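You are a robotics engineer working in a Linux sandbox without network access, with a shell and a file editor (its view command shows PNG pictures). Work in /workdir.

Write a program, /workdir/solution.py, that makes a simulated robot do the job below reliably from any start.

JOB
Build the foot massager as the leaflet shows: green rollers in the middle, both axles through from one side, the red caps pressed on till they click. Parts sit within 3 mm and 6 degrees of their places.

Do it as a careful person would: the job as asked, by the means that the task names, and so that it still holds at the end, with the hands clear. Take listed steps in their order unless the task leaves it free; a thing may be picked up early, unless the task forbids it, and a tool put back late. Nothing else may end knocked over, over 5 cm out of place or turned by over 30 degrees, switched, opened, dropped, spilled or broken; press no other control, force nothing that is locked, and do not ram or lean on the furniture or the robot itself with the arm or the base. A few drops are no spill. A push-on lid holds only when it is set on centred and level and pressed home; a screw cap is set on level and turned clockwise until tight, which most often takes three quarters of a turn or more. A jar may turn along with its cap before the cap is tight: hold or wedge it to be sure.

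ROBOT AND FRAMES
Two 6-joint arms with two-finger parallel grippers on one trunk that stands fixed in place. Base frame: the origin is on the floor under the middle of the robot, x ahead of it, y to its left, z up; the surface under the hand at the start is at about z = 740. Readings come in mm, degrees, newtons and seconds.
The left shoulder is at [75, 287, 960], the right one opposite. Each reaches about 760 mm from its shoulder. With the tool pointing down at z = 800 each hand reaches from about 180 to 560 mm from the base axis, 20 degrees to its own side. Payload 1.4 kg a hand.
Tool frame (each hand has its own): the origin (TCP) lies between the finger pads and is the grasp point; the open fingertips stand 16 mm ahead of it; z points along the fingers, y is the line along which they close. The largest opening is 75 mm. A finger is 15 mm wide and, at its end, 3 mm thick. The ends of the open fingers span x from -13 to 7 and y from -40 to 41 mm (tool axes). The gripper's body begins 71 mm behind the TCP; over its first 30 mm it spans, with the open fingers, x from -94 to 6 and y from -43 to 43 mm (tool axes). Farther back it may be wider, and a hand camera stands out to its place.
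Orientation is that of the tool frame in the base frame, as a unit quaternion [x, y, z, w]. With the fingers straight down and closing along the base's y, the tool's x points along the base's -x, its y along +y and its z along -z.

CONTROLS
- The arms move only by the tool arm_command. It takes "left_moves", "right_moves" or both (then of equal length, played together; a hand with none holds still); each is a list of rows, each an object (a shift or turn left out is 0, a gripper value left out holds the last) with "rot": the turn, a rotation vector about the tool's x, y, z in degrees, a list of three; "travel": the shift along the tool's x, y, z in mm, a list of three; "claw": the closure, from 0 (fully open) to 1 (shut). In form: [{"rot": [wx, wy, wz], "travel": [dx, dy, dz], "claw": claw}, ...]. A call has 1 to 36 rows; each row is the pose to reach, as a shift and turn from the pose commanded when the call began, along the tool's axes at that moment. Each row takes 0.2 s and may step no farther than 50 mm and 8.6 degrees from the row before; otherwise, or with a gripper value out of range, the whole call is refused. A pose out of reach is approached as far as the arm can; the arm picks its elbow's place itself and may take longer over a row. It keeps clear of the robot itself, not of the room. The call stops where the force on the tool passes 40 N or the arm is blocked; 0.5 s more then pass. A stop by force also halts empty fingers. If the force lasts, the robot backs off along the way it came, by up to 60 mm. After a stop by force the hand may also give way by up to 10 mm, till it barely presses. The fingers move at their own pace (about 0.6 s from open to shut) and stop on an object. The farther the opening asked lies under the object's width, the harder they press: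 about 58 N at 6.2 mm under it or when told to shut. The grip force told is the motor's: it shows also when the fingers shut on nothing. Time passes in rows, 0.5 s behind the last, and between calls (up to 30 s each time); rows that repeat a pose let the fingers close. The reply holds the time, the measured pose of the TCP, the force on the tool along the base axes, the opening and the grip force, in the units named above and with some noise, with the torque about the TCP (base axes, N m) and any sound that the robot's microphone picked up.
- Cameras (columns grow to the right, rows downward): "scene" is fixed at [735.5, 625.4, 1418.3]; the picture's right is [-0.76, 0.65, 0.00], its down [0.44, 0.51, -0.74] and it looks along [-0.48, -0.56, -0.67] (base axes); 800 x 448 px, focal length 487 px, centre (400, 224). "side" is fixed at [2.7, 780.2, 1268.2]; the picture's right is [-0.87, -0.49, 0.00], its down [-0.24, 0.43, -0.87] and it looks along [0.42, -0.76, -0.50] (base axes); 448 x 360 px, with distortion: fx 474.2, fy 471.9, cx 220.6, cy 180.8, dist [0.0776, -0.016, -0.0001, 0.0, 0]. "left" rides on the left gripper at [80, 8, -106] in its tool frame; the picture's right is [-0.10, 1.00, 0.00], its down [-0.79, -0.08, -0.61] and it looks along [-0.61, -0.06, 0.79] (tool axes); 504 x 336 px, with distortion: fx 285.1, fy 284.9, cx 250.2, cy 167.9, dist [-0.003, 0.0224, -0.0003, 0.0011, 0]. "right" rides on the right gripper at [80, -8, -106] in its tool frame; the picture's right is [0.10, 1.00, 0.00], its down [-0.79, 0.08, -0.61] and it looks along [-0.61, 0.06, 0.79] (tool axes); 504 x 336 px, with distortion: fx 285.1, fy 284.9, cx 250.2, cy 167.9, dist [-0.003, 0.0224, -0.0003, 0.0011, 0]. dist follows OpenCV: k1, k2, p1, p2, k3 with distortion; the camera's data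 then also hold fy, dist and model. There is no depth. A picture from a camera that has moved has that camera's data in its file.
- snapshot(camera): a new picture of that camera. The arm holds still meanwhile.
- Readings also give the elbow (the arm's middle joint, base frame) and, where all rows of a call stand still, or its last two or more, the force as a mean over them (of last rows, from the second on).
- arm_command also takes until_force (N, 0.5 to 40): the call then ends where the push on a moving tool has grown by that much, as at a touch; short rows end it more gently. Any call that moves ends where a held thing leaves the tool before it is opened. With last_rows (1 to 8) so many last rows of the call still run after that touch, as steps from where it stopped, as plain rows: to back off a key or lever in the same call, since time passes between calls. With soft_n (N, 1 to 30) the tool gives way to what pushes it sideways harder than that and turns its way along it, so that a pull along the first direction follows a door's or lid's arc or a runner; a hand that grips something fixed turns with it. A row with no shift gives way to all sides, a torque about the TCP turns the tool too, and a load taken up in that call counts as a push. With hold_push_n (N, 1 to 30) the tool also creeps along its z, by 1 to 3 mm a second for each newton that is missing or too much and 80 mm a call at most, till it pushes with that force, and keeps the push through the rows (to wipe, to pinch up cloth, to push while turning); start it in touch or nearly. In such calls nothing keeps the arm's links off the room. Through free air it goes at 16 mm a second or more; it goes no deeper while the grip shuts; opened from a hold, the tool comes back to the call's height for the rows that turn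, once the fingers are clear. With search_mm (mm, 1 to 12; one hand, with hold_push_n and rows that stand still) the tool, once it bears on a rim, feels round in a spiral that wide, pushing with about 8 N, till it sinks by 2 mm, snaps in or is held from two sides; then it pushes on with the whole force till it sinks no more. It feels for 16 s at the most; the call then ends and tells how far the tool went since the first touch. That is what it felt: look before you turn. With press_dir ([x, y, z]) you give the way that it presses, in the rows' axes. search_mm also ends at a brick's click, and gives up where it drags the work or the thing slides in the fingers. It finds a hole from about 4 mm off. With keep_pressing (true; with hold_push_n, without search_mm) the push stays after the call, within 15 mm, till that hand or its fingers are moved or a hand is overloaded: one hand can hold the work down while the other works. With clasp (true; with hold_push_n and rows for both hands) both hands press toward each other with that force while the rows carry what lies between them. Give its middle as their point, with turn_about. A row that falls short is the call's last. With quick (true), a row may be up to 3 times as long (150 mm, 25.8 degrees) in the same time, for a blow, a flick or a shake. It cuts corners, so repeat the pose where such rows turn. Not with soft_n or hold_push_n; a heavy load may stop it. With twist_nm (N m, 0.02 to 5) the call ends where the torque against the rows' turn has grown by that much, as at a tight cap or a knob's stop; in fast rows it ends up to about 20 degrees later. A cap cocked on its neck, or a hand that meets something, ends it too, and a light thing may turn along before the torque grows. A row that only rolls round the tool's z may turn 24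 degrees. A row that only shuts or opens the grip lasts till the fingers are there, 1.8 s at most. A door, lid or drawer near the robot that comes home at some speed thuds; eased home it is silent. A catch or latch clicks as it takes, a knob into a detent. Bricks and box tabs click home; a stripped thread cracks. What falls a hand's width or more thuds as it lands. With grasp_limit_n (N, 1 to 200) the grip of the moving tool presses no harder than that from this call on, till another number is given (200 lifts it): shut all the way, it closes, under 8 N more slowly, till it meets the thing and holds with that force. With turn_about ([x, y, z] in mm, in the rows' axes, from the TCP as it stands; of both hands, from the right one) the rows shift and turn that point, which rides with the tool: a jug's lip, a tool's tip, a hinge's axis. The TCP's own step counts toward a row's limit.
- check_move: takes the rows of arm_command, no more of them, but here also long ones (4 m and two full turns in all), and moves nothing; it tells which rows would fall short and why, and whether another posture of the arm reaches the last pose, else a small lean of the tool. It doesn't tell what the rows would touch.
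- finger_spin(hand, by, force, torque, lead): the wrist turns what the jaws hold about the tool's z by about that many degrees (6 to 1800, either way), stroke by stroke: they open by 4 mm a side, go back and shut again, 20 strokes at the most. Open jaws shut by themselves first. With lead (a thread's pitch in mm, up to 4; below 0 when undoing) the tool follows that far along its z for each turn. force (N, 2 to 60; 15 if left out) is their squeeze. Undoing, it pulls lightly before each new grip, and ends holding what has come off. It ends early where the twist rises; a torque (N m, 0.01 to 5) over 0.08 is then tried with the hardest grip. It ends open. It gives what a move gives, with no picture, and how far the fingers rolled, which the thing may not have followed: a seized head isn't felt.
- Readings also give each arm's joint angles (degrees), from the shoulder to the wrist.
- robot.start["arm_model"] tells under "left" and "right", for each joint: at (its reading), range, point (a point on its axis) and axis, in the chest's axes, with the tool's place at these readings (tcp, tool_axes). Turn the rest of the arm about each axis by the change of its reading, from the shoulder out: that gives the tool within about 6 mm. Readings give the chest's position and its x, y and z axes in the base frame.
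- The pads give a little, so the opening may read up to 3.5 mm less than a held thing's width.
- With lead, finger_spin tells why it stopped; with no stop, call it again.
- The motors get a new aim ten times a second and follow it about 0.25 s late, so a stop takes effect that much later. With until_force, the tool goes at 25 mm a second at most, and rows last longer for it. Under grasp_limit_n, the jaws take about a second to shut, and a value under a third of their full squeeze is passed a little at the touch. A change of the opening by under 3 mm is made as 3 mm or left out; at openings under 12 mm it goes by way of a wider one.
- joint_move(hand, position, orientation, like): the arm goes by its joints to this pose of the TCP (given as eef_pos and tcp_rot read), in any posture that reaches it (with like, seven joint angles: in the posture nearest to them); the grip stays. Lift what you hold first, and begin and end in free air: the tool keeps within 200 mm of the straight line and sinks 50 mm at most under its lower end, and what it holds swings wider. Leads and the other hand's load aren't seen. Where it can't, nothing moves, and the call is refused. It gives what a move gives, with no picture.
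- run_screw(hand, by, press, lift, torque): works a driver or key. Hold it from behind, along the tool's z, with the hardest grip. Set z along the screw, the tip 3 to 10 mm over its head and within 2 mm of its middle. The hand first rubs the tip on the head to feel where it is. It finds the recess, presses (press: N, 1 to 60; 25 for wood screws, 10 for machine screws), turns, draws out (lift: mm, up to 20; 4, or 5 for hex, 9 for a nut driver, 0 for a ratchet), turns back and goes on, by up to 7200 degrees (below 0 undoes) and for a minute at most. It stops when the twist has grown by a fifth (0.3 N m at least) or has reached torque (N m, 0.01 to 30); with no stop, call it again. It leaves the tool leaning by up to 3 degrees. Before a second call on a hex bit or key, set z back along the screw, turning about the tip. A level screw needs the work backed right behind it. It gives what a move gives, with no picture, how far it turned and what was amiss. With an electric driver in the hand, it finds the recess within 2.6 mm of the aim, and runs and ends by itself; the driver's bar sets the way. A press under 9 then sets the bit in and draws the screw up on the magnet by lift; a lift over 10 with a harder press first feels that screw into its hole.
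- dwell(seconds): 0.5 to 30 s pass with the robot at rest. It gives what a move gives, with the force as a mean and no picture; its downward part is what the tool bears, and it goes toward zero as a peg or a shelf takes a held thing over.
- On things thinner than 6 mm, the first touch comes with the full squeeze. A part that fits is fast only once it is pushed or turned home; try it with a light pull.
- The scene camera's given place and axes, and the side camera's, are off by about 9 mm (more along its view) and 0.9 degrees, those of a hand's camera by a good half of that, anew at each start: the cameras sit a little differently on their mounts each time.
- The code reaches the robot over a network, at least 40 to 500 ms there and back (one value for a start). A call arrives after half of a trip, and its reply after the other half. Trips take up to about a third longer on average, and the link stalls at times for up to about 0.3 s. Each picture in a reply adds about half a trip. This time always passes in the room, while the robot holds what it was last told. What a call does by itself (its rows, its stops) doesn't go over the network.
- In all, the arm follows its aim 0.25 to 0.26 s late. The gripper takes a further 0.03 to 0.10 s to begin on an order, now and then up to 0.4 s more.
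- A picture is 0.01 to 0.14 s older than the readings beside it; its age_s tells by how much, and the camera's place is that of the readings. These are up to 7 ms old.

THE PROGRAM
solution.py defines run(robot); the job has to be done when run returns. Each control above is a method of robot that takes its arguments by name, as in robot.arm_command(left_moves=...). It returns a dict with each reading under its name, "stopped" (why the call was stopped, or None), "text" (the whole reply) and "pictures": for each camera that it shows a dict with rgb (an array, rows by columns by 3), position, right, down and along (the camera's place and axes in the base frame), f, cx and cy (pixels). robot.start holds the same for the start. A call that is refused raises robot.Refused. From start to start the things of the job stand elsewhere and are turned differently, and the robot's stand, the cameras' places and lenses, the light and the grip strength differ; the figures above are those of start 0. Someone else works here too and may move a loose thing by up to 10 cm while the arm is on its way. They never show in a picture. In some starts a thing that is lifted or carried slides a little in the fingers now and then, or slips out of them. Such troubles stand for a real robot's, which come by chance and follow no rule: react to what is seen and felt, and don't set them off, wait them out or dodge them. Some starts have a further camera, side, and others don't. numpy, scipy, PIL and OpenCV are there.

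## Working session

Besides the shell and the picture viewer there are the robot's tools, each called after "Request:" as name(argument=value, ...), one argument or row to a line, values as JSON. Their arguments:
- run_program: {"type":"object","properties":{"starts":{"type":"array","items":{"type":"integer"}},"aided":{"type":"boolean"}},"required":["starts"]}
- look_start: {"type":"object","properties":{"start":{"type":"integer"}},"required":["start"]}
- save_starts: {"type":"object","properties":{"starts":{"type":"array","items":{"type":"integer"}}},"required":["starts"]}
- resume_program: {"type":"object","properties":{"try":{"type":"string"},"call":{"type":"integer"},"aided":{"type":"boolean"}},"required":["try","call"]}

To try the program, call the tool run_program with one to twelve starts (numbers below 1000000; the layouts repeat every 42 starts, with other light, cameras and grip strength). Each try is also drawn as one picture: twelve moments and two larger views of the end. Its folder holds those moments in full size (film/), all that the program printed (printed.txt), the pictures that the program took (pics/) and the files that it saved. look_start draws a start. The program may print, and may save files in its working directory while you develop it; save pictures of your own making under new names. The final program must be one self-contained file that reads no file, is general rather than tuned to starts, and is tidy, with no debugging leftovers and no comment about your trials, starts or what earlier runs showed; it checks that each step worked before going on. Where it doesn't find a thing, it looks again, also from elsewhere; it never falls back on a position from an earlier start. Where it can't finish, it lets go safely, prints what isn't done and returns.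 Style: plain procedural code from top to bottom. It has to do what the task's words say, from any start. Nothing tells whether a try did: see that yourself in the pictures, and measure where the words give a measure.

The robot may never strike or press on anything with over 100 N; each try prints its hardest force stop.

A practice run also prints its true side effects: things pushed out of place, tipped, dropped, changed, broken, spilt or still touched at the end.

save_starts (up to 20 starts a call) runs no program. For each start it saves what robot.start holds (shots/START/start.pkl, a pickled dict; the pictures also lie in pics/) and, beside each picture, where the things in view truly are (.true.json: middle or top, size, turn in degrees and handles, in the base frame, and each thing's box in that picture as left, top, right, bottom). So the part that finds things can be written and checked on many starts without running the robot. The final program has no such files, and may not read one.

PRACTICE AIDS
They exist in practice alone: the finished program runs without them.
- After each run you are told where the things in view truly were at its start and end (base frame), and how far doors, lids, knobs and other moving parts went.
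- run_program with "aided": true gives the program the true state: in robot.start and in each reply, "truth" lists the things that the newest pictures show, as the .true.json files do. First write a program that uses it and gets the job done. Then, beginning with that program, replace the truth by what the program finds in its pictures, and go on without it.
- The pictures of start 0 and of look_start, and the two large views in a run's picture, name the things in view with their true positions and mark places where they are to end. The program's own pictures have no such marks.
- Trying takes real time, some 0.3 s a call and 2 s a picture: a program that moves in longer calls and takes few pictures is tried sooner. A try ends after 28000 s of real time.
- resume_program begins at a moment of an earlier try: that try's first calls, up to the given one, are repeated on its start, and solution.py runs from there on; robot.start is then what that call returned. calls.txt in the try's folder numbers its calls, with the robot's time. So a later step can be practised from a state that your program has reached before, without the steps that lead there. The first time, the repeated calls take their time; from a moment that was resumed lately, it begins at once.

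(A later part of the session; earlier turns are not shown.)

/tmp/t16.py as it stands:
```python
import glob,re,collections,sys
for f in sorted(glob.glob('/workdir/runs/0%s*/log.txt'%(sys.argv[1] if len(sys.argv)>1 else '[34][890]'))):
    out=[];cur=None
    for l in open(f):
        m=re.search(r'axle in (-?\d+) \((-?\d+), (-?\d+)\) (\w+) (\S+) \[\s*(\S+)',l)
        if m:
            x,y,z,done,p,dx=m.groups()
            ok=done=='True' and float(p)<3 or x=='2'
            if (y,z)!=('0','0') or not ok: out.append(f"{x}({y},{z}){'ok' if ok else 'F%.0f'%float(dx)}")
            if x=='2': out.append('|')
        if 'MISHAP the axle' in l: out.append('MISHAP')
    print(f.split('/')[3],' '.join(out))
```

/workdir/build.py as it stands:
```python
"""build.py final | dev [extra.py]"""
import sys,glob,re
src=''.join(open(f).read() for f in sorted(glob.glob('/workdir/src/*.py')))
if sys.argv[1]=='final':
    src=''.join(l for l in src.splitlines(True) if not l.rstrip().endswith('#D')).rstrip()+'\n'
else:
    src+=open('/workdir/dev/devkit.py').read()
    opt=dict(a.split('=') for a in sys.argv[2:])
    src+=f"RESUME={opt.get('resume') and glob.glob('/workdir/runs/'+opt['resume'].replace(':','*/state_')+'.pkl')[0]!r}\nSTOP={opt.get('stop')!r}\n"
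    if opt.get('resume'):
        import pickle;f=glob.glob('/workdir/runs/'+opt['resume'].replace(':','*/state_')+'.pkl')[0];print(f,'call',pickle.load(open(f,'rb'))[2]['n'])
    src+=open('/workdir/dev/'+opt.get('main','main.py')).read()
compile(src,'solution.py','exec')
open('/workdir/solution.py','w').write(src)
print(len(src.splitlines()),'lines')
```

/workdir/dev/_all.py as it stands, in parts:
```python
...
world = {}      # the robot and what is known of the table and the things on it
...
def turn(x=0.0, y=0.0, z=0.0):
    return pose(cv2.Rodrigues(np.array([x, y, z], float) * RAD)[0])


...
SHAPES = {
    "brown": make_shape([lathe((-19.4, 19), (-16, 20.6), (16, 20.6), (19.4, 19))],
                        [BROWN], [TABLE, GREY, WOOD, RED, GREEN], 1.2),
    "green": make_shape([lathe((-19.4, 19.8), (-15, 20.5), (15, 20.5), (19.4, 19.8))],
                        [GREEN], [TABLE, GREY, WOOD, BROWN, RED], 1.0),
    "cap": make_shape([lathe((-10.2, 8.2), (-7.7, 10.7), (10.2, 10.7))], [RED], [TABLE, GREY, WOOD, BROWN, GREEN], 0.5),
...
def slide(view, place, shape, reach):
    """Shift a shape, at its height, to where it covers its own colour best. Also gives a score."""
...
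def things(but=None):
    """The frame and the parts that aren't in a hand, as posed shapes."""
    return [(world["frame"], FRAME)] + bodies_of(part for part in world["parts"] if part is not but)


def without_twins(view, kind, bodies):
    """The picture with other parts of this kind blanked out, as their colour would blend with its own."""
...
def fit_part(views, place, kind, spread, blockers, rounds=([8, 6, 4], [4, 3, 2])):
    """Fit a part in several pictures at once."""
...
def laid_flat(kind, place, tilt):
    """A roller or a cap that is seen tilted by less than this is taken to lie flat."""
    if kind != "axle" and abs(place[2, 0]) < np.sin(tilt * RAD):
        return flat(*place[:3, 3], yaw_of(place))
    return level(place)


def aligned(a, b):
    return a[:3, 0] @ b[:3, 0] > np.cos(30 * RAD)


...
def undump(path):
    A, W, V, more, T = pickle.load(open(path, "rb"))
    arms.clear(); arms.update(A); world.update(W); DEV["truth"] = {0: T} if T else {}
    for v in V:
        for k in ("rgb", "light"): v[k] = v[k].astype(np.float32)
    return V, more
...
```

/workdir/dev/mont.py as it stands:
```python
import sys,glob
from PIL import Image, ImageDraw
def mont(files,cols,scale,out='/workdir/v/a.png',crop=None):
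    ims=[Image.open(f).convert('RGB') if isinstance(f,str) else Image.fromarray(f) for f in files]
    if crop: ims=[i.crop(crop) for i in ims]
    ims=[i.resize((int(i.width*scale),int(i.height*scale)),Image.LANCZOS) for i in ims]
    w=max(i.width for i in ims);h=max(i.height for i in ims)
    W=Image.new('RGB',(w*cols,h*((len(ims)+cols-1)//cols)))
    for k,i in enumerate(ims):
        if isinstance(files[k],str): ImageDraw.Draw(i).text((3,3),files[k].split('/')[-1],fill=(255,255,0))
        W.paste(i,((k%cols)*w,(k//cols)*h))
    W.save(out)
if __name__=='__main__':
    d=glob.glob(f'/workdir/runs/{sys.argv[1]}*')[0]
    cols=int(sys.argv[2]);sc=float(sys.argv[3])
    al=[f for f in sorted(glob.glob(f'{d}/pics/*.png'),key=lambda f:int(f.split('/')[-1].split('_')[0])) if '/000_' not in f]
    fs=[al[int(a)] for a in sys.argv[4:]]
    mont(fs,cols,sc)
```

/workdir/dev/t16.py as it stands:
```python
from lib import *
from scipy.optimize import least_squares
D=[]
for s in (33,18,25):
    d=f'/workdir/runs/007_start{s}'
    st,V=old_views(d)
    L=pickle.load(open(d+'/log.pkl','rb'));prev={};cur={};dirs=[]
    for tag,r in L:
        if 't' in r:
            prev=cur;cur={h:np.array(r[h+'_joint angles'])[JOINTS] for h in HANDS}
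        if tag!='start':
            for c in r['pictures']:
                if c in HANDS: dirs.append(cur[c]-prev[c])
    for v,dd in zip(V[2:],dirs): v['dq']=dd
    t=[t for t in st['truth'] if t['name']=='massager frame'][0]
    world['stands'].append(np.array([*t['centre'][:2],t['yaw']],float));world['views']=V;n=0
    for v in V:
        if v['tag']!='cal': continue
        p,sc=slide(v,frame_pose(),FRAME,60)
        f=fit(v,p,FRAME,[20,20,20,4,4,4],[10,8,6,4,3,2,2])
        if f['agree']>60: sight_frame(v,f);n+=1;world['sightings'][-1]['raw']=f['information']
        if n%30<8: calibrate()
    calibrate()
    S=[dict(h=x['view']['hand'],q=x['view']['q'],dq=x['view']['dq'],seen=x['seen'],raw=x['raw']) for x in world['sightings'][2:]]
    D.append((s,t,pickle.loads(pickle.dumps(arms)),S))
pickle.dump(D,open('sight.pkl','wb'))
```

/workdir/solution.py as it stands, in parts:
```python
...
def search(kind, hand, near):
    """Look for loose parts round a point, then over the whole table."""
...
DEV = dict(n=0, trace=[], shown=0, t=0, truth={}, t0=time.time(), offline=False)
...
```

Request:
run_program(
  starts=[26,38,39,40,41,42,43,44,45,49,56,60],
  aided=true,
)

```text
start 26: the program ran to its end; ended at 1074 s after 689 calls; force stops 0; side effects: none; picture: runs/042_start26/film.png
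truly, at the start (base frame, mm): massager frame middle [358.0, 176.0, 767.0], turned 168.0 degrees; ribbed roller middle [426.0, -70.0, 772.0], turned 65.0 degrees; studded roller middle [426.0, -210.0, 772.0], turned -96.0 degrees; ribbed roller middle [351.0, -140.0, 772.0], turned -145.0 degrees; ribbed roller middle [351.0, -210.0, 772.0], turned -158.0 degrees; studded roller middle [351.0, -70.0, 772.0], turned -12.0 degrees; ribbed roller middle [426.0, -140.0, 772.0], turned -96.0 degrees; steel axle middle [254.0, 371.0, 760.0], turned 0.0 degrees; steel axle middle [308.0, 371.0, 760.0], turned 0.0 degrees; axle cap middle [291.0, -111.0, 761.0], turned 90.0 degrees; axle cap middle [291.0, -171.0, 761.0], turned 90.0 degrees; leaflet middle [662.0, 70.0, 873.0], turned -100.0 degrees
truly, at the end (base frame, mm): massager frame middle [330.0, 92.0, 767.0], turned -110.0 degrees; ribbed roller middle [375.0, 119.0, 774.0], turned -20.0 degrees; studded roller middle [298.0, 102.0, 774.0], turned -20.0 degrees; ribbed roller middle [347.0, 42.0, 774.0], turned -20.0 degrees; ribbed roller middle [284.0, 64.0, 774.0], turned -20.0 degrees; studded roller middle [361.0, 81.0, 774.0], turned -20.0 degrees; ribbed roller middle [313.0, 142.0, 774.0], turned -20.0 degrees; steel axle middle [300.0, 106.0, 775.0], turned -20.0 degrees; steel axle middle [362.0, 84.0, 775.0], turned -20.0 degrees; axle cap middle [331.0, 0.0, 775.0], turned -19.0 degrees; axle cap middle [269.0, 22.0, 775.0], turned 160.0 degrees
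BUILT

start 38: the program ran to its end; ended at 1325 s after 716 calls; force stops 0; side effects: none; picture: runs/042_start38/film.png
truly, at the start (base frame, mm): massager frame middle [537.0, 250.0, 767.0], turned -5.0 degrees; ribbed roller middle [526.0, -70.0, 772.0], turned 65.0 degrees; studded roller middle [526.0, -210.0, 772.0], turned -96.0 degrees; ribbed roller middle [451.0, -140.0, 772.0], turned -145.0 degrees; ribbed roller middle [451.0, -210.0, 772.0], turned -158.0 degrees; studded roller middle [451.0, -70.0, 772.0], turned -12.0 degrees; ribbed roller middle [526.0, -140.0, 772.0], turned -95.0 degrees; steel axle middle [353.0, 371.0, 760.0], turned 0.0 degrees; steel axle middle [407.0, 371.0, 760.0], turned 0.0 degrees; axle cap middle [391.0, -111.0, 761.0], turned 90.0 degrees; axle cap middle [391.0, -171.0, 761.0], turned 90.0 degrees; leaflet middle [755.0, 251.0, 873.0], turned -94.0 degrees
truly, at the end (base frame, mm): massager frame middle [327.0, 82.0, 767.0], turned -79.0 degrees; ribbed roller middle [351.0, 129.0, 774.0], turned 11.0 degrees; studded roller middle [294.0, 77.0, 774.0], turned 11.0 degrees; ribbed roller middle [367.0, 47.0, 774.0], turned 11.0 degrees; ribbed roller middle [302.0, 35.0, 774.0], turned 11.0 degrees; studded roller middle [359.0, 89.0, 774.0], turned 11.0 degrees; ribbed roller middle [287.0, 117.0, 774.0], turned 11.0 degrees; steel axle middle [359.0, 91.0, 775.0], turned 11.0 degrees; steel axle middle [294.0, 78.0, 775.0], turned 11.0 degrees; axle cap middle [375.0, 3.0, 775.0], turned 11.0 degrees; axle cap middle [311.0, -10.0, 775.0], turned 11.0 degrees
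BUILT

start 39: the program ran to its end; ended at 1095 s after 716 calls; force stops 0; side effects: none; picture: runs/042_start39/film.png
truly, at the start (base frame, mm): massager frame middle [310.0, -7.0, 767.0], turned 162.0 degrees; ribbed roller middle [476.0, -170.0, 772.0], turned 65.0 degrees; studded roller middle [476.0, -310.0, 772.0], turned -96.0 degrees; ribbed roller middle [401.0, -240.0, 772.0], turned -145.0 degrees; ribbed roller middle [401.0, -310.0, 772.0], turned -158.0 degrees; studded roller middle [401.0, -170.0, 772.0], turned -12.0 degrees; ribbed roller middle [476.0, -240.0, 772.0], turned -96.0 degrees; steel axle middle [304.0, 271.0, 760.0], turned 0.0 degrees; steel axle middle [358.0, 271.0, 760.0], turned 0.0 degrees; axle cap middle [341.0, -211.0, 761.0], turned 90.0 degrees; axle cap middle [341.0, -271.0, 761.0], turned 90.0 degrees
truly, at the end (base frame, mm): massager frame middle [331.0, -15.0, 767.0], turned 87.0 degrees; ribbed roller middle [366.0, 25.0, 774.0], turned -3.0 degrees; studded roller middle [298.0, -14.0, 774.0], turned -3.0 degrees; ribbed roller middle [362.0, -59.0, 774.0], turned -3.0 degrees; ribbed roller middle [296.0, -56.0, 774.0], turned -3.0 degrees; studded roller middle [364.0, -16.0, 774.0], turned -3.0 degrees; ribbed roller middle [300.0, 27.0, 774.0], turned -3.0 degrees; steel axle middle [298.0, -11.0, 775.0], turned -3.0 degrees; steel axle middle [364.0, -15.0, 775.0], turned -3.0 degrees; axle cap middle [360.0, -104.0, 775.0], turned 177.0 degrees; axle cap middle [294.0, -101.0, 775.0], turned -2.0 degrees
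BUILT

start 40: the program ran to its end; ended at 1266 s after 714 calls; force stops 0; side effects: none; picture: runs/042_start40/film.png
truly, at the start (base frame, mm): massager frame middle [468.0, 292.0, 767.0], turned 87.0 degrees; ribbed roller middle [476.0, -70.0, 772.0], turned 65.0 degrees; studded roller middle [476.0, -210.0, 772.0], turned -96.0 degrees; ribbed roller middle [401.0, -140.0, 772.0], turned -145.0 degrees; ribbed roller middle [401.0, -210.0, 772.0], turned -158.0 degrees; studded roller middle [401.0, -70.0, 772.0], turned -12.0 degrees; ribbed roller middle [476.0, -140.0, 772.0], turned -95.0 degrees; steel axle middle [303.0, 371.0, 760.0], turned 0.0 degrees; steel axle middle [357.0, 371.0, 760.0], turned 0.0 degrees; axle cap middle [341.0, -111.0, 761.0], turned 90.0 degrees; axle cap middle [341.0, -171.0, 761.0], turned 90.0 degrees; leaflet middle [688.0, 242.0, 873.0], turned -98.0 degrees
truly, at the end (base frame, mm): massager frame middle [302.0, 87.0, 767.0], turned 91.0 degrees; ribbed roller middle [334.0, 128.0, 774.0], turned 1.0 degrees; studded roller middle [269.0, 86.0, 774.0], turned 1.0 degrees; ribbed roller middle [335.0, 46.0, 774.0], turned 1.0 degrees; ribbed roller middle [269.0, 45.0, 774.0], turned 0.0 degrees; studded roller middle [335.0, 87.0, 774.0], turned 1.0 degrees; ribbed roller middle [268.0, 126.0, 774.0], turned 0.0 degrees; steel axle middle [269.0, 89.0, 775.0], turned 1.0 degrees; steel axle middle [335.0, 90.0, 775.0], turned 1.0 degrees; axle cap middle [336.0, 1.0, 775.0], turned -179.0 degrees; axle cap middle [269.0, 0.0, 775.0], turned -180.0 degrees; leaflet middle [688.0, 242.0, 873.0], turned -98.0 degrees
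BUILT

start 41: the program ran to its end; ended at 1156 s after 726 calls; force stops 0; side effects: none; picture: runs/042_start41/film.png
truly, at the start (base frame, mm): massager frame middle [557.0, -14.0, 767.0], turned -112.0 degrees; ribbed roller middle [576.0, -170.0, 772.0], turned 65.0 degrees; studded roller middle [576.0, -310.0, 772.0], turned -96.0 degrees; ribbed roller middle [501.0, -240.0, 772.0], turned -145.0 degrees; ribbed roller middle [501.0, -310.0, 772.0], turned -158.0 degrees; studded roller middle [501.0, -170.0, 772.0], turned -12.0 degrees; ribbed roller middle [576.0, -240.0, 772.0], turned -96.0 degrees; steel axle middle [404.0, 271.0, 760.0], turned 0.0 degrees; steel axle middle [458.0, 271.0, 760.0], turned 0.0 degrees; axle cap middle [441.0, -211.0, 761.0], turned 90.0 degrees; axle cap middle [441.0, -271.0, 761.0], turned 90.0 degrees
truly, at the end (base frame, mm): massager frame middle [387.0, -11.0, 767.0], turned -91.0 degrees; ribbed roller middle [421.0, 29.0, 774.0], turned 179.0 degrees; studded roller middle [354.0, -11.0, 774.0], turned -1.0 degrees; ribbed roller middle [419.0, -54.0, 774.0], turned 179.0 degrees; ribbed roller middle [353.0, -53.0, 774.0], turned -1.0 degrees; studded roller middle [420.0, -12.0, 774.0], turned 179.0 degrees; ribbed roller middle [355.0, 30.0, 774.0], turned -1.0 degrees; steel axle middle [354.0, -9.0, 775.0], turned -1.0 degrees; steel axle middle [420.0, -9.0, 775.0], turned -1.0 degrees; axle cap middle [419.0, -99.0, 775.0], turned 179.0 degrees; axle cap middle [353.0, -98.0, 775.0], turned 0.0 degrees
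BUILT

start 42: the program ran to its end; ended at 1303 s after 698 calls; force stops 0; side effects: none; picture: runs/042_start42/film.png
truly, at the start (base frame, mm): massager frame middle [426.0, 309.0, 767.0], turned 79.0 degrees; ribbed roller middle [426.0, -170.0, 772.0], turned 65.0 degrees; studded roller middle [426.0, -310.0, 772.0], turned -96.0 degrees; ribbed roller middle [351.0, -240.0, 772.0], turned -145.0 degrees; ribbed roller middle [351.0, -310.0, 772.0], turned -158.0 degrees; studded roller middle [351.0, -170.0, 772.0], turned -12.0 degrees; ribbed roller middle [426.0, -240.0, 772.0], turned -96.0 degrees; steel axle middle [254.0, 271.0, 760.0], turned 0.0 degrees; steel axle middle [308.0, 271.0, 760.0], turned 0.0 degrees; axle cap middle [291.0, -211.0, 761.0], turned 90.0 degrees; axle cap middle [291.0, -271.0, 761.0], turned 90.0 degrees; leaflet middle [659.0, 95.0, 873.0], turned -93.0 degrees
truly, at the end (base frame, mm): massager frame middle [333.0, -8.0, 767.0], turned 74.0 degrees; ribbed roller middle [377.0, 23.0, 774.0], turned 164.0 degrees; studded roller middle [301.0, 1.0, 774.0], turned -16.0 degrees; ribbed roller middle [353.0, -58.0, 774.0], turned -16.0 degrees; ribbed roller middle [289.0, -40.0, 774.0], turned -16.0 degrees; studded roller middle [364.0, -18.0, 774.0], turned -16.0 degrees; ribbed roller middle [313.0, 41.0, 774.0], turned -16.0 degrees; steel axle middle [302.0, 3.0, 775.0], turned -16.0 degrees; steel axle middle [365.0, -15.0, 775.0], turned -16.0 degrees; axle cap middle [340.0, -101.0, 775.0], turned 163.0 degrees; axle cap middle [277.0, -83.0, 775.0], turned 162.0 degrees; leaflet middle [659.0, 95.0, 873.0], turned -93.0 degrees
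BUILT

start 43: the program ran to its end; ended at 1126 s after 715 calls; force stops 0; side effects: none; picture: runs/042_start43/film.png
truly, at the start (base frame, mm): massager frame middle [559.0, 242.0, 767.0], turned 47.0 degrees; ribbed roller middle [476.0, -220.0, 772.0], turned 65.0 degrees; studded roller middle [476.0, -360.0, 772.0], turned -96.0 degrees; ribbed roller middle [401.0, -290.0, 772.0], turned -145.0 degrees; ribbed roller middle [401.0, -360.0, 772.0], turned -158.0 degrees; studded roller middle [401.0, -220.0, 772.0], turned -12.0 degrees; ribbed roller middle [476.0, -290.0, 772.0], turned -96.0 degrees; steel axle middle [304.0, 221.0, 760.0], turned 0.0 degrees; steel axle middle [358.0, 221.0, 760.0], turned 0.0 degrees; axle cap middle [341.0, -261.0, 761.0], turned 90.0 degrees; axle cap middle [341.0, -321.0, 761.0], turned 90.0 degrees; leaflet middle [657.0, -132.0, 873.0], turned -94.0 degrees
truly, at the end (base frame, mm): massager frame middle [330.0, -53.0, 767.0], turned 86.0 degrees; ribbed roller middle [366.0, -14.0, 774.0], turned -4.0 degrees; studded roller middle [297.0, -50.0, 774.0], turned -4.0 degrees; ribbed roller middle [359.0, -98.0, 774.0], turned -4.0 degrees; ribbed roller middle [294.0, -92.0, 774.0], turned -4.0 degrees; studded roller middle [363.0, -56.0, 774.0], turned -4.0 degrees; ribbed roller middle [300.0, -9.0, 774.0], turned -4.0 degrees; steel axle middle [297.0, -48.0, 775.0], turned -4.0 degrees; steel axle middle [363.0, -53.0, 775.0], turned -4.0 degrees; axle cap middle [356.0, -143.0, 775.0], turned 175.0 degrees; axle cap middle [290.0, -138.0, 775.0], turned 174.0 degrees; leaflet middle [657.0, -132.0, 873.0], turned -94.0 degrees
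BUILT

start 44: the program ran to its end; ended at 1120 s after 660 calls; force stops 0; side effects: none; picture: runs/042_start44/film.png
truly, at the start (base frame, mm): massager frame middle [285.0, -29.0, 767.0], turned 35.0 degrees; ribbed roller middle [426.0, -170.0, 772.0], turned 65.0 degrees; studded roller middle [426.0, -310.0, 772.0], turned -96.0 degrees; ribbed roller middle [351.0, -240.0, 772.0], turned -145.0 degrees; ribbed roller middle [351.0, -310.0, 772.0], turned -158.0 degrees; studded roller middle [351.0, -170.0, 772.0], turned -12.0 degrees; ribbed roller middle [426.0, -240.0, 772.0], turned -96.0 degrees; steel axle middle [254.0, 271.0, 760.0], turned 0.0 degrees; steel axle middle [308.0, 271.0, 760.0], turned 0.0 degrees; axle cap middle [291.0, -211.0, 761.0], turned 90.0 degrees; axle cap middle [291.0, -271.0, 761.0], turned 90.0 degrees; leaflet middle [598.0, 3.0, 873.0], turned -95.0 degrees
truly, at the end (base frame, mm): massager frame middle [359.0, 40.0, 767.0], turned 74.0 degrees; ribbed roller middle [402.0, 70.0, 774.0], turned -16.0 degrees; studded roller middle [327.0, 47.0, 774.0], turned -16.0 degrees; ribbed roller middle [379.0, -10.0, 774.0], turned -16.0 degrees; ribbed roller middle [315.0, 8.0, 774.0], turned -16.0 degrees; studded roller middle [391.0, 31.0, 774.0], turned -16.0 degrees; ribbed roller middle [338.0, 87.0, 774.0], turned -16.0 degrees; steel axle middle [328.0, 51.0, 775.0], turned -16.0 degrees; steel axle middle [391.0, 33.0, 775.0], turned -16.0 degrees; axle cap middle [367.0, -53.0, 775.0], turned 164.0 degrees; axle cap middle [303.0, -35.0, 775.0], turned 164.0 degrees
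BUILT

start 45: the program ran to its end; ended at 1637 s after 863 calls; force stops 0; side effects: none; picture: runs/042_start45/film.png
truly, at the start (base frame, mm): massager frame middle [488.0, 35.0, 767.0], turned 18.0 degrees; ribbed roller middle [526.0, -120.0, 772.0], turned 65.0 degrees; studded roller middle [526.0, -260.0, 772.0], turned -96.0 degrees; ribbed roller middle [451.0, -190.0, 772.0], turned -145.0 degrees; ribbed roller middle [451.0, -260.0, 772.0], turned -158.0 degrees; studded roller middle [451.0, -120.0, 772.0], turned -12.0 degrees; ribbed roller middle [526.0, -190.0, 772.0], turned -96.0 degrees; steel axle middle [354.0, 321.0, 760.0], turned 0.0 degrees; steel axle middle [408.0, 321.0, 760.0], turned 0.0 degrees; axle cap middle [391.0, -120.0, 760.0], turned -52.0 degrees; axle cap middle [391.0, -221.0, 761.0], turned 90.0 degrees
truly, at the end (base frame, mm): massager frame middle [427.0, 34.0, 767.0], turned 75.0 degrees; ribbed roller middle [468.0, 60.0, 774.0], turned 165.0 degrees; studded roller middle [526.0, -260.0, 772.0], turned -96.0 degrees; ribbed roller middle [448.0, -16.0, 774.0], turned -15.0 degrees; ribbed roller middle [406.0, 82.0, 773.0], turned -15.0 degrees; studded roller middle [458.0, 22.0, 774.0], turned -15.0 degrees; ribbed roller middle [942.0, -31.0, 762.0], turned -163.0 degrees; steel axle middle [354.0, 321.0, 760.0], turned 0.0 degrees; steel axle middle [460.0, 29.0, 775.0], turned -15.0 degrees; axle cap middle [391.0, -120.0, 760.0], turned -52.0 degrees; axle cap middle [391.0, -221.0, 761.0], turned 90.0 degrees
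Mishap: the brown part lies otherwise than it seemed
Mishap: the right hand was stopped on its way
Mishap: no brown part is to be seen
Mishap: no brown part is to be seen
Mishap: no brown part is to be seen
Mishap: no brown part is to be seen
Mishap: no brown part is to be seen
Mishap: no brown part is to be seen
Mishap: no brown part is to be seen
Mishap: no brown part is to be seen
Mishap: no brown part is to be seen
Mishap: no brown part is to be seen
Mishap: no brown part is to be seen
Mishap: no brown part is to be seen
Mishap: no brown part is to be seen
NOT DONE row-1

start 49: the program ran to its end; ended at 1152 s after 714 calls; force stops 0; side effects: none; picture: runs/042_start49/film.png
truly, at the start (base frame, mm): massager frame middle [487.0, 57.0, 767.0], turned -81.0 degrees; ribbed roller middle [526.0, -120.0, 772.0], turned 65.0 degrees; studded roller middle [526.0, -260.0, 772.0], turned -96.0 degrees; ribbed roller middle [451.0, -190.0, 772.0], turned -145.0 degrees; ribbed roller middle [451.0, -260.0, 772.0], turned -158.0 degrees; studded roller middle [451.0, -120.0, 772.0], turned -12.0 degrees; ribbed roller middle [526.0, -190.0, 772.0], turned -96.0 degrees; steel axle middle [354.0, 321.0, 760.0], turned 0.0 degrees; steel axle middle [408.0, 321.0, 760.0], turned 0.0 degrees; axle cap middle [391.0, -161.0, 761.0], turned 90.0 degrees; axle cap middle [396.0, -265.0, 759.0], turned -91.0 degrees
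truly, at the end (base frame, mm): massager frame middle [355.0, 37.0, 767.0], turned -89.0 degrees; ribbed roller middle [387.0, 80.0, 774.0], turned 1.0 degrees; studded roller middle [322.0, 37.0, 774.0], turned 1.0 degrees; ribbed roller middle [388.0, -5.0, 774.0], turned -179.0 degrees; ribbed roller middle [322.0, -6.0, 774.0], turned -179.0 degrees; studded roller middle [388.0, 37.0, 774.0], turned -179.0 degrees; ribbed roller middle [321.0, 78.0, 774.0], turned 1.0 degrees; steel axle middle [321.0, 39.0, 775.0], turned 1.0 degrees; steel axle middle [388.0, 40.0, 775.0], turned 1.0 degrees; axle cap middle [388.0, -50.0, 775.0], turned 1.0 degrees; axle cap middle [322.0, -51.0, 775.0], turned 1.0 degrees
BUILT

start 56: the program ran to its end; ended at 1237 s after 750 calls; force stops 0; side effects: none; picture: runs/042_start56/film.png
truly, at the start (base frame, mm): massager frame middle [480.0, 1.0, 767.0], turned 72.0 degrees; ribbed roller middle [576.0, -220.0, 772.0], turned 65.0 degrees; studded roller middle [576.0, -360.0, 772.0], turned -96.0 degrees; ribbed roller middle [501.0, -290.0, 772.0], turned -145.0 degrees; ribbed roller middle [501.0, -360.0, 772.0], turned -158.0 degrees; studded roller middle [501.0, -220.0, 772.0], turned -12.0 degrees; ribbed roller middle [576.0, -290.0, 772.0], turned -96.0 degrees; steel axle middle [404.0, 221.0, 760.0], turned 0.0 degrees; steel axle middle [458.0, 221.0, 760.0], turned 0.0 degrees; axle cap middle [441.0, -261.0, 761.0], turned 90.0 degrees; axle cap middle [438.0, -363.0, 759.0], turned -80.0 degrees
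truly, at the end (base frame, mm): massager frame middle [385.0, -56.0, 767.0], turned 90.0 degrees; ribbed roller middle [418.0, -15.0, 774.0], turned -180.0 degrees; studded roller middle [352.0, -56.0, 775.0], turned 0.0 degrees; ribbed roller middle [418.0, -98.0, 774.0], turned -180.0 degrees; ribbed roller middle [352.0, -98.0, 774.0], turned 0.0 degrees; studded roller middle [418.0, -55.0, 775.0], turned -180.0 degrees; ribbed roller middle [352.0, -15.0, 774.0], turned -180.0 degrees; steel axle middle [352.0, -53.0, 775.0], turned 0.0 degrees; steel axle middle [418.0, -54.0, 775.0], turned 0.0 degrees; axle cap middle [418.0, -143.0, 775.0], turned 0.0 degrees; axle cap middle [352.0, -143.0, 775.0], turned 0.0 degrees
BUILT

start 60: the program ran to its end; ended at 1036 s after 671 calls; force stops 0; side effects: none; picture: runs/042_start60/film.png
truly, at the start (base frame, mm): massager frame middle [447.0, 35.0, 767.0], turned 31.0 degrees; ribbed roller middle [476.0, -170.0, 772.0], turned 65.0 degrees; studded roller middle [476.0, -310.0, 772.0], turned -96.0 degrees; ribbed roller middle [401.0, -240.0, 772.0], turned -145.0 degrees; ribbed roller middle [401.0, -310.0, 772.0], turned -158.0 degrees; studded roller middle [401.0, -170.0, 772.0], turned -12.0 degrees; ribbed roller middle [476.0, -240.0, 772.0], turned -96.0 degrees; steel axle middle [304.0, 271.0, 760.0], turned 0.0 degrees; steel axle middle [358.0, 271.0, 760.0], turned 0.0 degrees; axle cap middle [341.0, -211.0, 761.0], turned 90.0 degrees; axle cap middle [341.0, -271.0, 761.0], turned 90.0 degrees
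truly, at the end (base frame, mm): massager frame middle [305.0, -16.0, 767.0], turned 85.0 degrees; ribbed roller middle [342.0, 22.0, 774.0], turned -5.0 degrees; studded roller middle [272.0, -13.0, 774.0], turned -5.0 degrees; ribbed roller middle [335.0, -60.0, 774.0], turned -5.0 degrees; ribbed roller middle [269.0, -55.0, 774.0], turned -5.0 degrees; studded roller middle [338.0, -19.0, 774.0], turned -5.0 degrees; ribbed roller middle [276.0, 27.0, 774.0], turned -5.0 degrees; steel axle middle [273.0, -11.0, 775.0], turned -5.0 degrees; steel axle middle [339.0, -16.0, 775.0], turned -5.0 degrees; axle cap middle [331.0, -105.0, 775.0], turned 175.0 degrees; axle cap middle [265.0, -100.0, 775.0], turned 175.0 degrees
BUILT
```

```bash
cd /workdir; ./ls1 042 | grep -v -e carry -e 'heard: snap' -e real | cut -c1-330 | grep -v "File " | uniq | head -70; ./lg 042_start45 | grep -B32 -A6 'held thing left' | grep -v 'held seen' | cut -c1-200 | head -80
```

```text
== /workdir/runs/042_start26/
[684 1064s] BUILT
[684 1064s] TRUTH frame [330.0, 92.0, 767.0] -110.0 ribb[-40.8  33.1  34. ] stud[  1.5 -33.5  34. ] ribb[41.2 33.1 34. ] ribb[ 42.  -33.6  34. ] stud[-0.3 32.9 34. ] ribb[-41.2 -33.1  34. ] stee[ -2.9 -33.   35. ] stee[-3.4 32.8 35. ] axle[86.1 32.4 35. ] axle[ 86.6 -33.4  35. ]
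== /workdir/runs/042_start38/
[711 1314s] BUILT
[711 1314s] TRUTH frame [327.0, 82.0, 767.0] -79.0 ribb[-41.6  32.5  34. ] stud[ -1.4 -33.3  34. ] ribb[42.  32.6 34. ] ribb[ 41.4 -33.5  34. ] stud[-0.8 32.7 34. ] ribb[-42.  -32.6  34. ] stee[-2.7 33.1 35. ] stee[ -2.4 -33.2  35. ] axle[86.7 32.  35. ] axle[ 87.3 -33.3  35. ]
== /workdir/runs/042_start39/
[711 1087s] BUILT
[711 1087s] TRUTH frame [331.0, -15.0, 767.0] 267.0 ribb[-41.8  32.9  34. ] stud[  0.7 -33.   34. ] ribb[42.3 33.3 34. ] ribb[ 42.8 -32.8  34. ] stud[-0.7 33.  34. ] ribb[-40.3 -33.2  34. ] stee[ -2.3 -33.2  35. ] stee[-1.7 33.  35. ] axle[87.4 33.6 35. ] axle[ 87.8 -32.4  35. ]
== /workdir/runs/042_start40/
[709 1255s] BUILT
[709 1255s] TRUTH frame [302.0, 87.0, 767.0] 271.0 ribb[-40.4  32.7  34. ] stud[  0.4 -33.   34. ] ribb[41.6 32.3 34. ] ribb[ 41.4 -33.7  34. ] stud[ 0.6 33.  34. ] ribb[-39.6 -33.3  34. ] stee[ -2.6 -33.   35. ] stee[-2.4 33.  35. ] axle[86.6 32.5 35. ] axle[ 86.4 -34.5  35. ]
== /workdir/runs/042_start41/
[721 1147s] BUILT
[721 1147s] TRUTH frame [387.0, -11.0, 767.0] -91.0 ribb[-40.6  33.3  34. ] stud[  0.6 -33.   34. ] ribb[42.4 32.7 34. ] ribb[ 42.6 -33.3  34. ] stud[ 0.4 33.  34. ] ribb[-40.4 -32.7  34. ] stee[ -1.4 -33.   35. ] stee[-2.6 33.  35. ] axle[87.4 33.5 35. ] axle[ 87.6 -32.5  35. ]
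== /workdir/runs/042_start42/
[693 1292s] BUILT
[693 1292s] TRUTH frame [333.0, -8.0, 767.0] 254.0 ribb[-41.9  33.8  34. ] stud[  0.2 -33.2  34. ] ribb[42.6 33.  34. ] ribb[ 42.9 -33.5  34. ] stud[ 1.1 32.6 34. ] ribb[-41.6 -32.7  34. ] stee[ -2.  -32.8  35. ] stee[-2.1 32.7 35. ] axle[87.5 32.4 35. ] axle[ 87.5 -33.2  35. ]
== /workdir/runs/042_start43/
[710 1117s] BUILT
[710 1117s] TRUTH frame [330.0, -53.0, 767.0] 266.0 ribb[-41.4  33.2  34. ] stud[ -0.7 -33.1  34. ] ribb[42.9 32.1 34. ] ribb[ 41.4 -33.2  34. ] stud[ 0.7 33.1 34. ] ribb[-41.8 -33.   34. ] stee[ -2.7 -33.3  35. ] stee[-2.3 32.9 35. ] axle[88.  32.2 35. ] axle[ 87.6 -34.   35. ]
== /workdir/runs/042_start44/
[655 1110s] BUILT
[655 1110s] TRUTH frame [359.0, 40.0, 767.0] 254.0 ribb[-40.7  33.1  34. ] stud[  2.1 -32.7  34. ] ribb[42.6 33.  34. ] ribb[ 42.9 -33.5  34. ] stud[-0.2 33.2 34. ] ribb[-39.4 -33.1  34. ] stee[ -2.  -32.8  35. ] stee[-2.1 32.7 35. ] axle[87.2 33.3 35. ] axle[ 87.5 -33.2  35. ]
== /workdir/runs/042_start45/
[128 280s] MISHAP the brown part lies otherwise than it seemed 
[295 546s] MISHAP the right hand was stopped on its way 
[402 747s] MISHAP no brown part is to be seen 
[440 821s] MISHAP no brown part is to be seen 
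[478 893s] MISHAP no brown part is to be seen 
[516 970s] MISHAP no brown part is to be seen 
[554 1042s] MISHAP no brown part is to be seen 
[592 1114s] MISHAP no brown part is to be seen 
[630 1188s] MISHAP no brown part is to be seen 
[668 1260s] MISHAP no brown part is to be seen 
[706 1336s] MISHAP no brown part is to be seen 
[744 1408s] MISHAP no brown part is to be seen 
[782 1480s] MISHAP no brown part is to be seen 
[820 1554s] MISHAP no brown part is to be seen 
[858 1626s] MISHAP no brown part is to be seen 
[295 546s] TEXT ['stopped in row 4 (right hand): the held thing left the tool; the commanded pose is now the measured one']
[295 546s] HALT stopped in row 4 (right hand): the held thing left the tool; the commanded pose is now the measured one []
[858 1626s] NOT DONE row-1
[367 680s] TRUTH frame [427.0, 34.0, 767.0] 255.0 ribb[-35.7  32.9  34. ] ribb[42.9 33.2 34. ] ribb[-40.9 -32.7  33. ] stud[ 3.6 33.  34. ] stee[-3.7 33.2 35. ]
== /workdir/runs/042_start49/
[709 1142s] BUILT
[709 1142s] TRUTH frame [355.0, 37.0, 767.0] -89.0 ribb[-42.4  32.7  34. ] stud[ -0.6 -33.   34. ] ribb[42.6 32.3 34. ] ribb[ 42.4 -33.7  34. ] stud[ 0.6 33.  34. ] ribb[-41.6 -33.3  34. ] stee[ -2.6 -34.   35. ] stee[-2.4 33.  35. ] axle[87.6 31.5 35. ] axle[ 87.4 -34.5  35. ]
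== /workdir/runs/042_start56/
[745 1229s] BUILT
[745 1229s] TRUTH frame [385.0, -56.0, 767.0] 270.0 ribb[-41.  33.  34.] stud[  0. -33.  35.] ribb[42. 33. 34.] ribb[ 42. -33.  34.] stud[-1. 33. 35.] ribb[-41. -33.  34.] stee[ -3. -33.  35.] stee[-2. 33. 35.] axle[87. 33. 35.] axle[ 87. -33.  35.]
== /workdir/runs/042_start60/
[666 1027s] BUILT
[666 1027s] TRUTH frame [305.0, -16.0, 767.0] 265.0 ribb[-41.1  33.5  34. ] stud[ -0.1 -33.1  34. ] ribb[41.2 33.7 34. ] ribb[ 42.  -32.5  34. ] stud[ 0.1 33.1 34. ] ribb[-40.3 -32.6  34. ] stee[ -2.2 -32.3  35. ] stee[-3.  33.9 35. ] axle[86.4 33.7 35. ] axle[ 87.2 -32.5  35. ]
[220 435s]    look right 0 0 0 1
[222 440s] frame seen right 129 1.00 [-0.6 -0.5 -0.5 -0.3  0.1  0.1]
[225 446s]    settle left [ 3.6 11.1  0.9]
[225 446s]    look right 0 0 0 1
[227 448s]    look right 20 24 -15 1
[229 452s] frame seen right 132 0.96 [ 0.  -0.4  0.   0.1 -0.  -0. ]
[229 452s] frame seen right 95 1.00 [ 0.1  0.2 -0.5 -0.2  0.1  0.2]
[229 452s]    look right 0 0 0 1
[232 457s]    settle left [1.2 0.6]
[236 460s] axle in -157 (0, 0) True 0 [-1.9  0.5 -0.7  0.   0.   0. ] frame [427.0, 34.0, 767.0] 255.0 
[240 465s] axle in -140 (0, 0) True 0 [-0.4 -0.3 -1.  -0.   0.1  0.1] frame [427.0, 34.0, 767.0] 255.0 
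[247 473s] axle in -100 (0, 0) True 0 [-0.2  0.  -1.1 -0.1  0.3  0.2] frame [427.0, 34.0, 767.0] 255.0 stee[-103.2   33.4   36. ]
[256 485s]    settle left [2.3 2.2 2.2 2.1]
[257 485s] axle in -58 (0, 0) True 0 [-1.2 -0.2 -1.4 -0.1  0.4  0.1] frame [427.0, 34.0, 767.0] 255.0 stee[-62.7  32.9  35. ]91
[266 496s]    settle left [2.4 2.3 2.4 1.8]
[267 496s] axle in -18 (0, 0) True 0 [-2.8  0.  -1.  -0.3  0.3  0.2] frame [427.0, 34.0, 767.0] 255.0 stee[-25.3  32.6  36. ]91
[273 505s]    settle left [2.9 2.9 2.8 2.8]
[274 505s] axle in 2 (0, 0) True 0 [-1.5 -0.7 -2.1 -0.2  0.3  0.2] frame [427.0, 34.0, 767.0] 255.0 stee[-3.7 33.2 36. ]
[276 508s] TRUTH frame [427.0, 34.0, 767.0] 255.0 ribb[-35.7  32.9  34. ] ribb[42.9 33.2 34. ] stud[ 3.6 33.  34. ] stee[-3.7 33.2 35. ]
[277 513s]    look right 0 0 15 1
[279 518s] frame seen right 149 0.99 [-0.  -0.1  1.1  0.1 -0.8 -0.1]
[279 518s]    look right 0 0 0 1
[281 520s] frame seen right 173 1.00 [ 2.3  0.5  0.5 -0.   0.   0.2]
[281 520s]    seated brown [-37.  33.] 33 0.94 [-2.  -0.7 -0.   0.   0.  -0.1] 
[281 520s]    seated brown [42.9 33. ] 49 0.94 [-3.9 -0.6 -0.1  0.  -0.   0.2] 
[281 520s]    seated green [ 2.1 33. ] 65 1.00 [-5.   0.3 -0.1  0.  -0.   0.7] 
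[282 522s]    look right 0 0 0 1
[286 531s] close look brown 132 0.83 2 [-2.2  1.2  0.5  0.   0.  -6.1]
[291 540s] shut right 43.00
[291 540s] grasped 0.00 [-0.6  1.6 -1.3  0.5  0.  -0. ]
[295 546s] TEXT ['stopped in row 4 (right hand): the held thing left the tool; the commanded pose is now the measured one']
[295 546s] HALT stopped in row 4 (right hand): the held thing left the tool; the commanded pose is now the measured one []
[295 546s] MISHAP the right hand was stopped on its way 
 ['  File "solution.py", line 842, in travel', '    raise Mishap("the " + hand + " hand was stopped on its way")'] frame [427.0, 34.0, 767.0] 255.0 ribb[-35.7  32.9  34. ] ribb[42.9 33.2 34.
[297 549s]    look right 0 12 0 1
[299 556s]    look right 0 12 0 1
[301 560s]    look right 0 0 -15 1
[303 565s]    look right 0 0 0 1
```

```bash
cd /workdir && sed -n '/^--- 293$/,/^--- 296$/p' runs/042_start45/texts.txt | grep -e '^---' -e right_eef -e right_tcp -e stopped -e heard -e right_finger_gap -e '^t:' | cut -c1-200; grep -E '^(29[3-6]) ' runs/042_start45/calls.txt | cut -c1-300; grep -h -B1 -A0 'held thing left' runs/0{3,4}*/log.txt | grep -c TEXT; for f in $(grep -l 'held thing left' runs/0[234]*/log.txt); do echo "$f $(grep 'TEXT.*held thing left' $f | cut -c1-60 | tr '\n' ' ')"; done
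```

```text
--- 293
t: 542.6
right_eef_pos: [525.9, -193.3, 790.6]
right_tcp_rot: [-0.685, 0.703, 0.123, 0.148]
right_finger_gap: 43.0
--- 294
t: 544.8
right_eef_pos: [524.7, -196.1, 841.4]
right_tcp_rot: [-0.684, 0.704, 0.125, 0.145]
right_finger_gap: 43.0
--- 295
t: 546.4
right_eef_pos: [513.3, -139.3, 841.1]
right_tcp_rot: [-0.672, 0.718, 0.117, 0.138]
right_finger_gap: 0.0
stopped in row 4 (right hand): the held thing left the tool; the commanded pose is now the measured one
--- 296
293 542.6 s arm_command
294 544.8 s arm_command
295 546.4 s arm_command
296 547.9 s arm_command
8
runs/029_start2/log.txt [143 249s] TEXT ['stopped in row 8 (right hand): the held th 
runs/038_start15/log.txt [442 780s] TEXT ['stopped in row 8 (right hand): the held th 
runs/039_start9/log.txt [135 303s] TEXT ['stopped in row 6 (right hand): the held th 
runs/040_start10/log.txt [485 724s] TEXT ['stopped in row 7 (right hand): the held th 
runs/040_start5/log.txt [202 400s] TEXT ['stopped in row 8 (right hand): the held th 
runs/041_start22/log.txt [181 320s] TEXT ['stopped in row 7 (right hand): the held th 
runs/041_start5/log.txt [103 236s] TEXT ['stopped in row 11 (right hand): the held t [149 338s] TEXT ['stopped in row 14 (right hand): the held t 
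runs/042_start45/log.txt [295 546s] TEXT ['stopped in row 4 (right hand): the held th 
```

View /workdir/runs/042_start45/film.png

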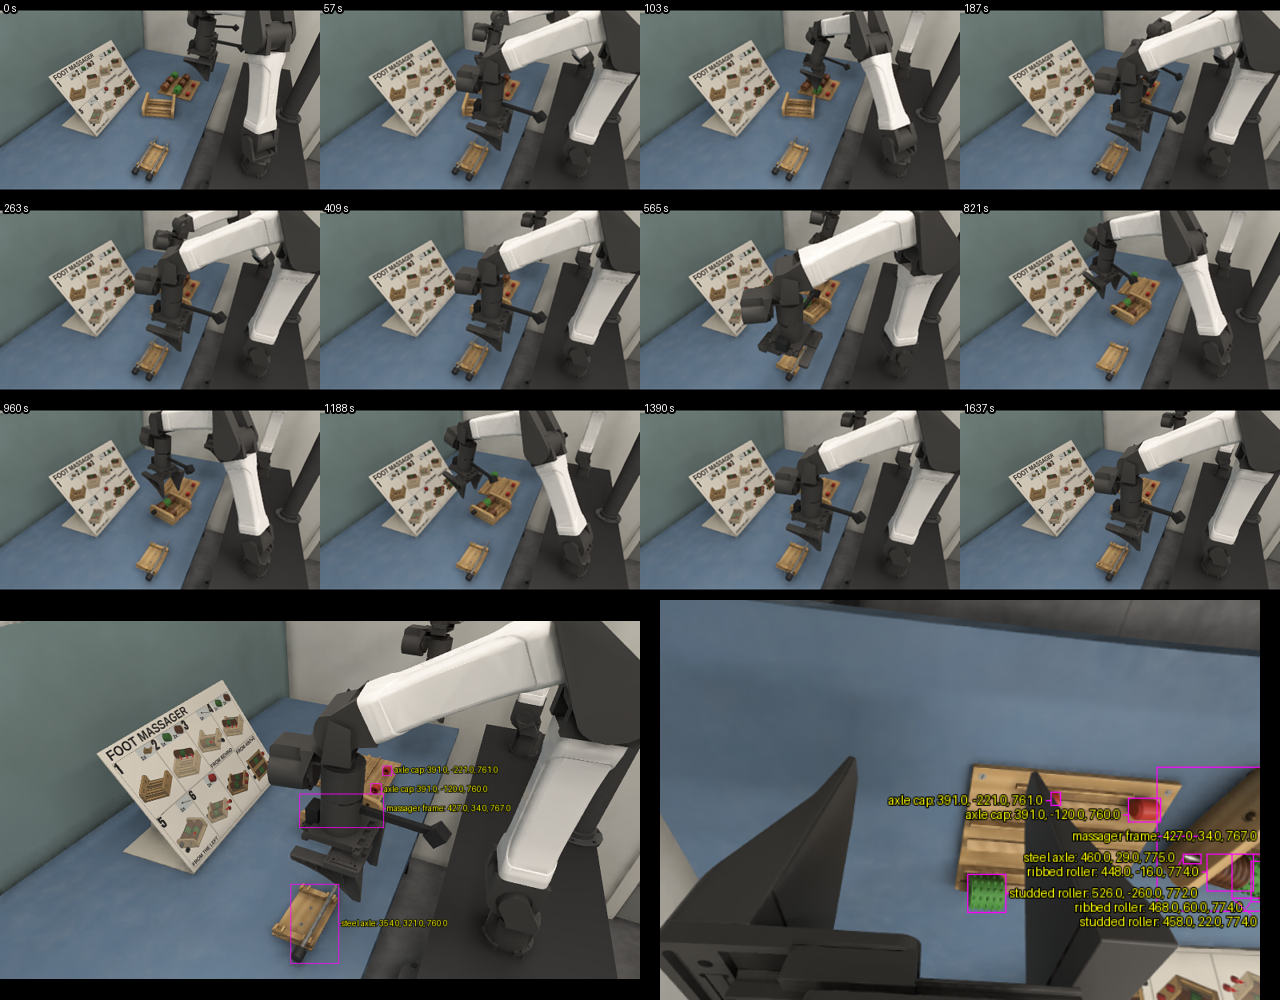

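```bash
cd /workdir && cat > /tmp/u3.py <<'E'
import sys; sys.path.insert(0,'/workdir/dev')
from lib import *
R=[]
for f in sorted(glob.glob('/workdir/runs/%s*/d*_look.pkl'%sys.argv[1])):
    V,more=undump(f); part=world['parts'][more['index']]; kind=part['kind']
    if kind=='axle': continue
    blockers, lying = things(part), laid_flat(part["kind"], part["place"], 20)
    views = [without_twins(view, kind, blockers) for view in V]
    turns = [turn(z=yaw) for yaw in (0, 15, -15, 50, -50, 90)]+[turn(y=90)]
    F=[fit_part(views, slide(view, lying @ each, SHAPES[kind], reach)[0], kind, [6, 6, 4, 0.01, 1, 8], blockers) for view in views for reach in (12, 32) for each in turns]
    a=max((x['agree']*x['share'] for x in F if aligned(x['place'],lying)),default=0); b=max((x['agree']*x['share'] for x in F if not aligned(x['place'],lying)),default=0)
    R.append(b/max(a,1))
    if b>0.85*a: print(f[14:],kind,round(a),round(b),lying[:3,0],max(F,key=lambda x:x['agree']*x['share'])['place'][:3,0])
print(len(R),np.percentile(R,[5,50,90,97]))
E
python3 /tmp/u3.py 042; python3 /tmp/t16.py 42
```

```text
042_start45/d128_look.pkl brown 44 98 [0.99 0.13 0.  ] [-0.  1. -0.]
94 [0.39 0.5  0.57 0.61]
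042_start26 | |
042_start38 | |
042_start39 | |
042_start40 | |
042_start41 | |
042_start42 -18(0,0)F-5 -18(0,-2)ok | |
042_start43 | -157(0,0)F-10 -157(0,-2)ok |
042_start44 -18(0,0)F-7 -18(0,-2)ok | |
042_start45 |
042_start49 | |
042_start56 | |
042_start60 | |
```

```bash
cd /workdir && python3 build.py final && (python3 -m pyflakes solution.py 2>&1 | head; python3 - <<'E'
import ast,re
src=open('/workdir/solution.py').read(); t=ast.parse(src)
for i,l in enumerate(src.splitlines(),1):
    if len(l)>120: print('long',i,len(l),l[:60])
    if re.search(r'\b(say|dump|show|trace|truth\w*|checkpoint|DEV|DEBUG\w*)\b\(?',l) and not l.strip().startswith(('"','#')): print('dbg',i,l[:100])
names={n.id for n in ast.walk(t) if isinstance(n,ast.Name) and isinstance(n.ctx,ast.Load)}
for n in t.body:
    if isinstance(n,ast.FunctionDef) and n.name not in names: print('unused def',n.name)
    if isinstance(n,ast.Assign):
        for x in ast.walk(n.targets[0]):
            if isinstance(x,ast.Name) and x.id not in names: print('unused const',x.id)
    if isinstance(n,ast.FunctionDef):
        st={x.id for x in ast.walk(n) if isinstance(x,ast.Name) and isinstance(x.ctx,ast.Store)}|{a.arg for a in n.args.args}
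        ld={x.id for x in ast.walk(n) if isinstance(x,ast.Name) and isinstance(x.ctx,ast.Load)}
        if st-ld-{'_'}: print('unused var',n.name,st-ld-{'_'})
keys=set(re.findall(r'"([a-z_ ]+)"\]',src))
for k in ('misfit','play','berth','stock','work place','misses','light','fingers'): print(k,len(re.findall(k,src)))
E
)
```

```text
2200 lines
python3.13: No module named pyflakes
long 503 121             now = (pixels(view, points @ nudged[:, :3, :3].t
long 1156 123         steel = lookup(cv2.dilate(steel.astype(np.uint8), np
long 1183 121                key=lambda found: found["agree"] * found["sha
long 1199 121         return all(norm(point - middle_of(part)) > 1.5 * RAD
unused const CHEEK_TOP
unused var follow {'way'}
unused def run
misfit 2
play 4
berth 2
stock 2
work place 2
misses 6
light 4
fingers 24
```

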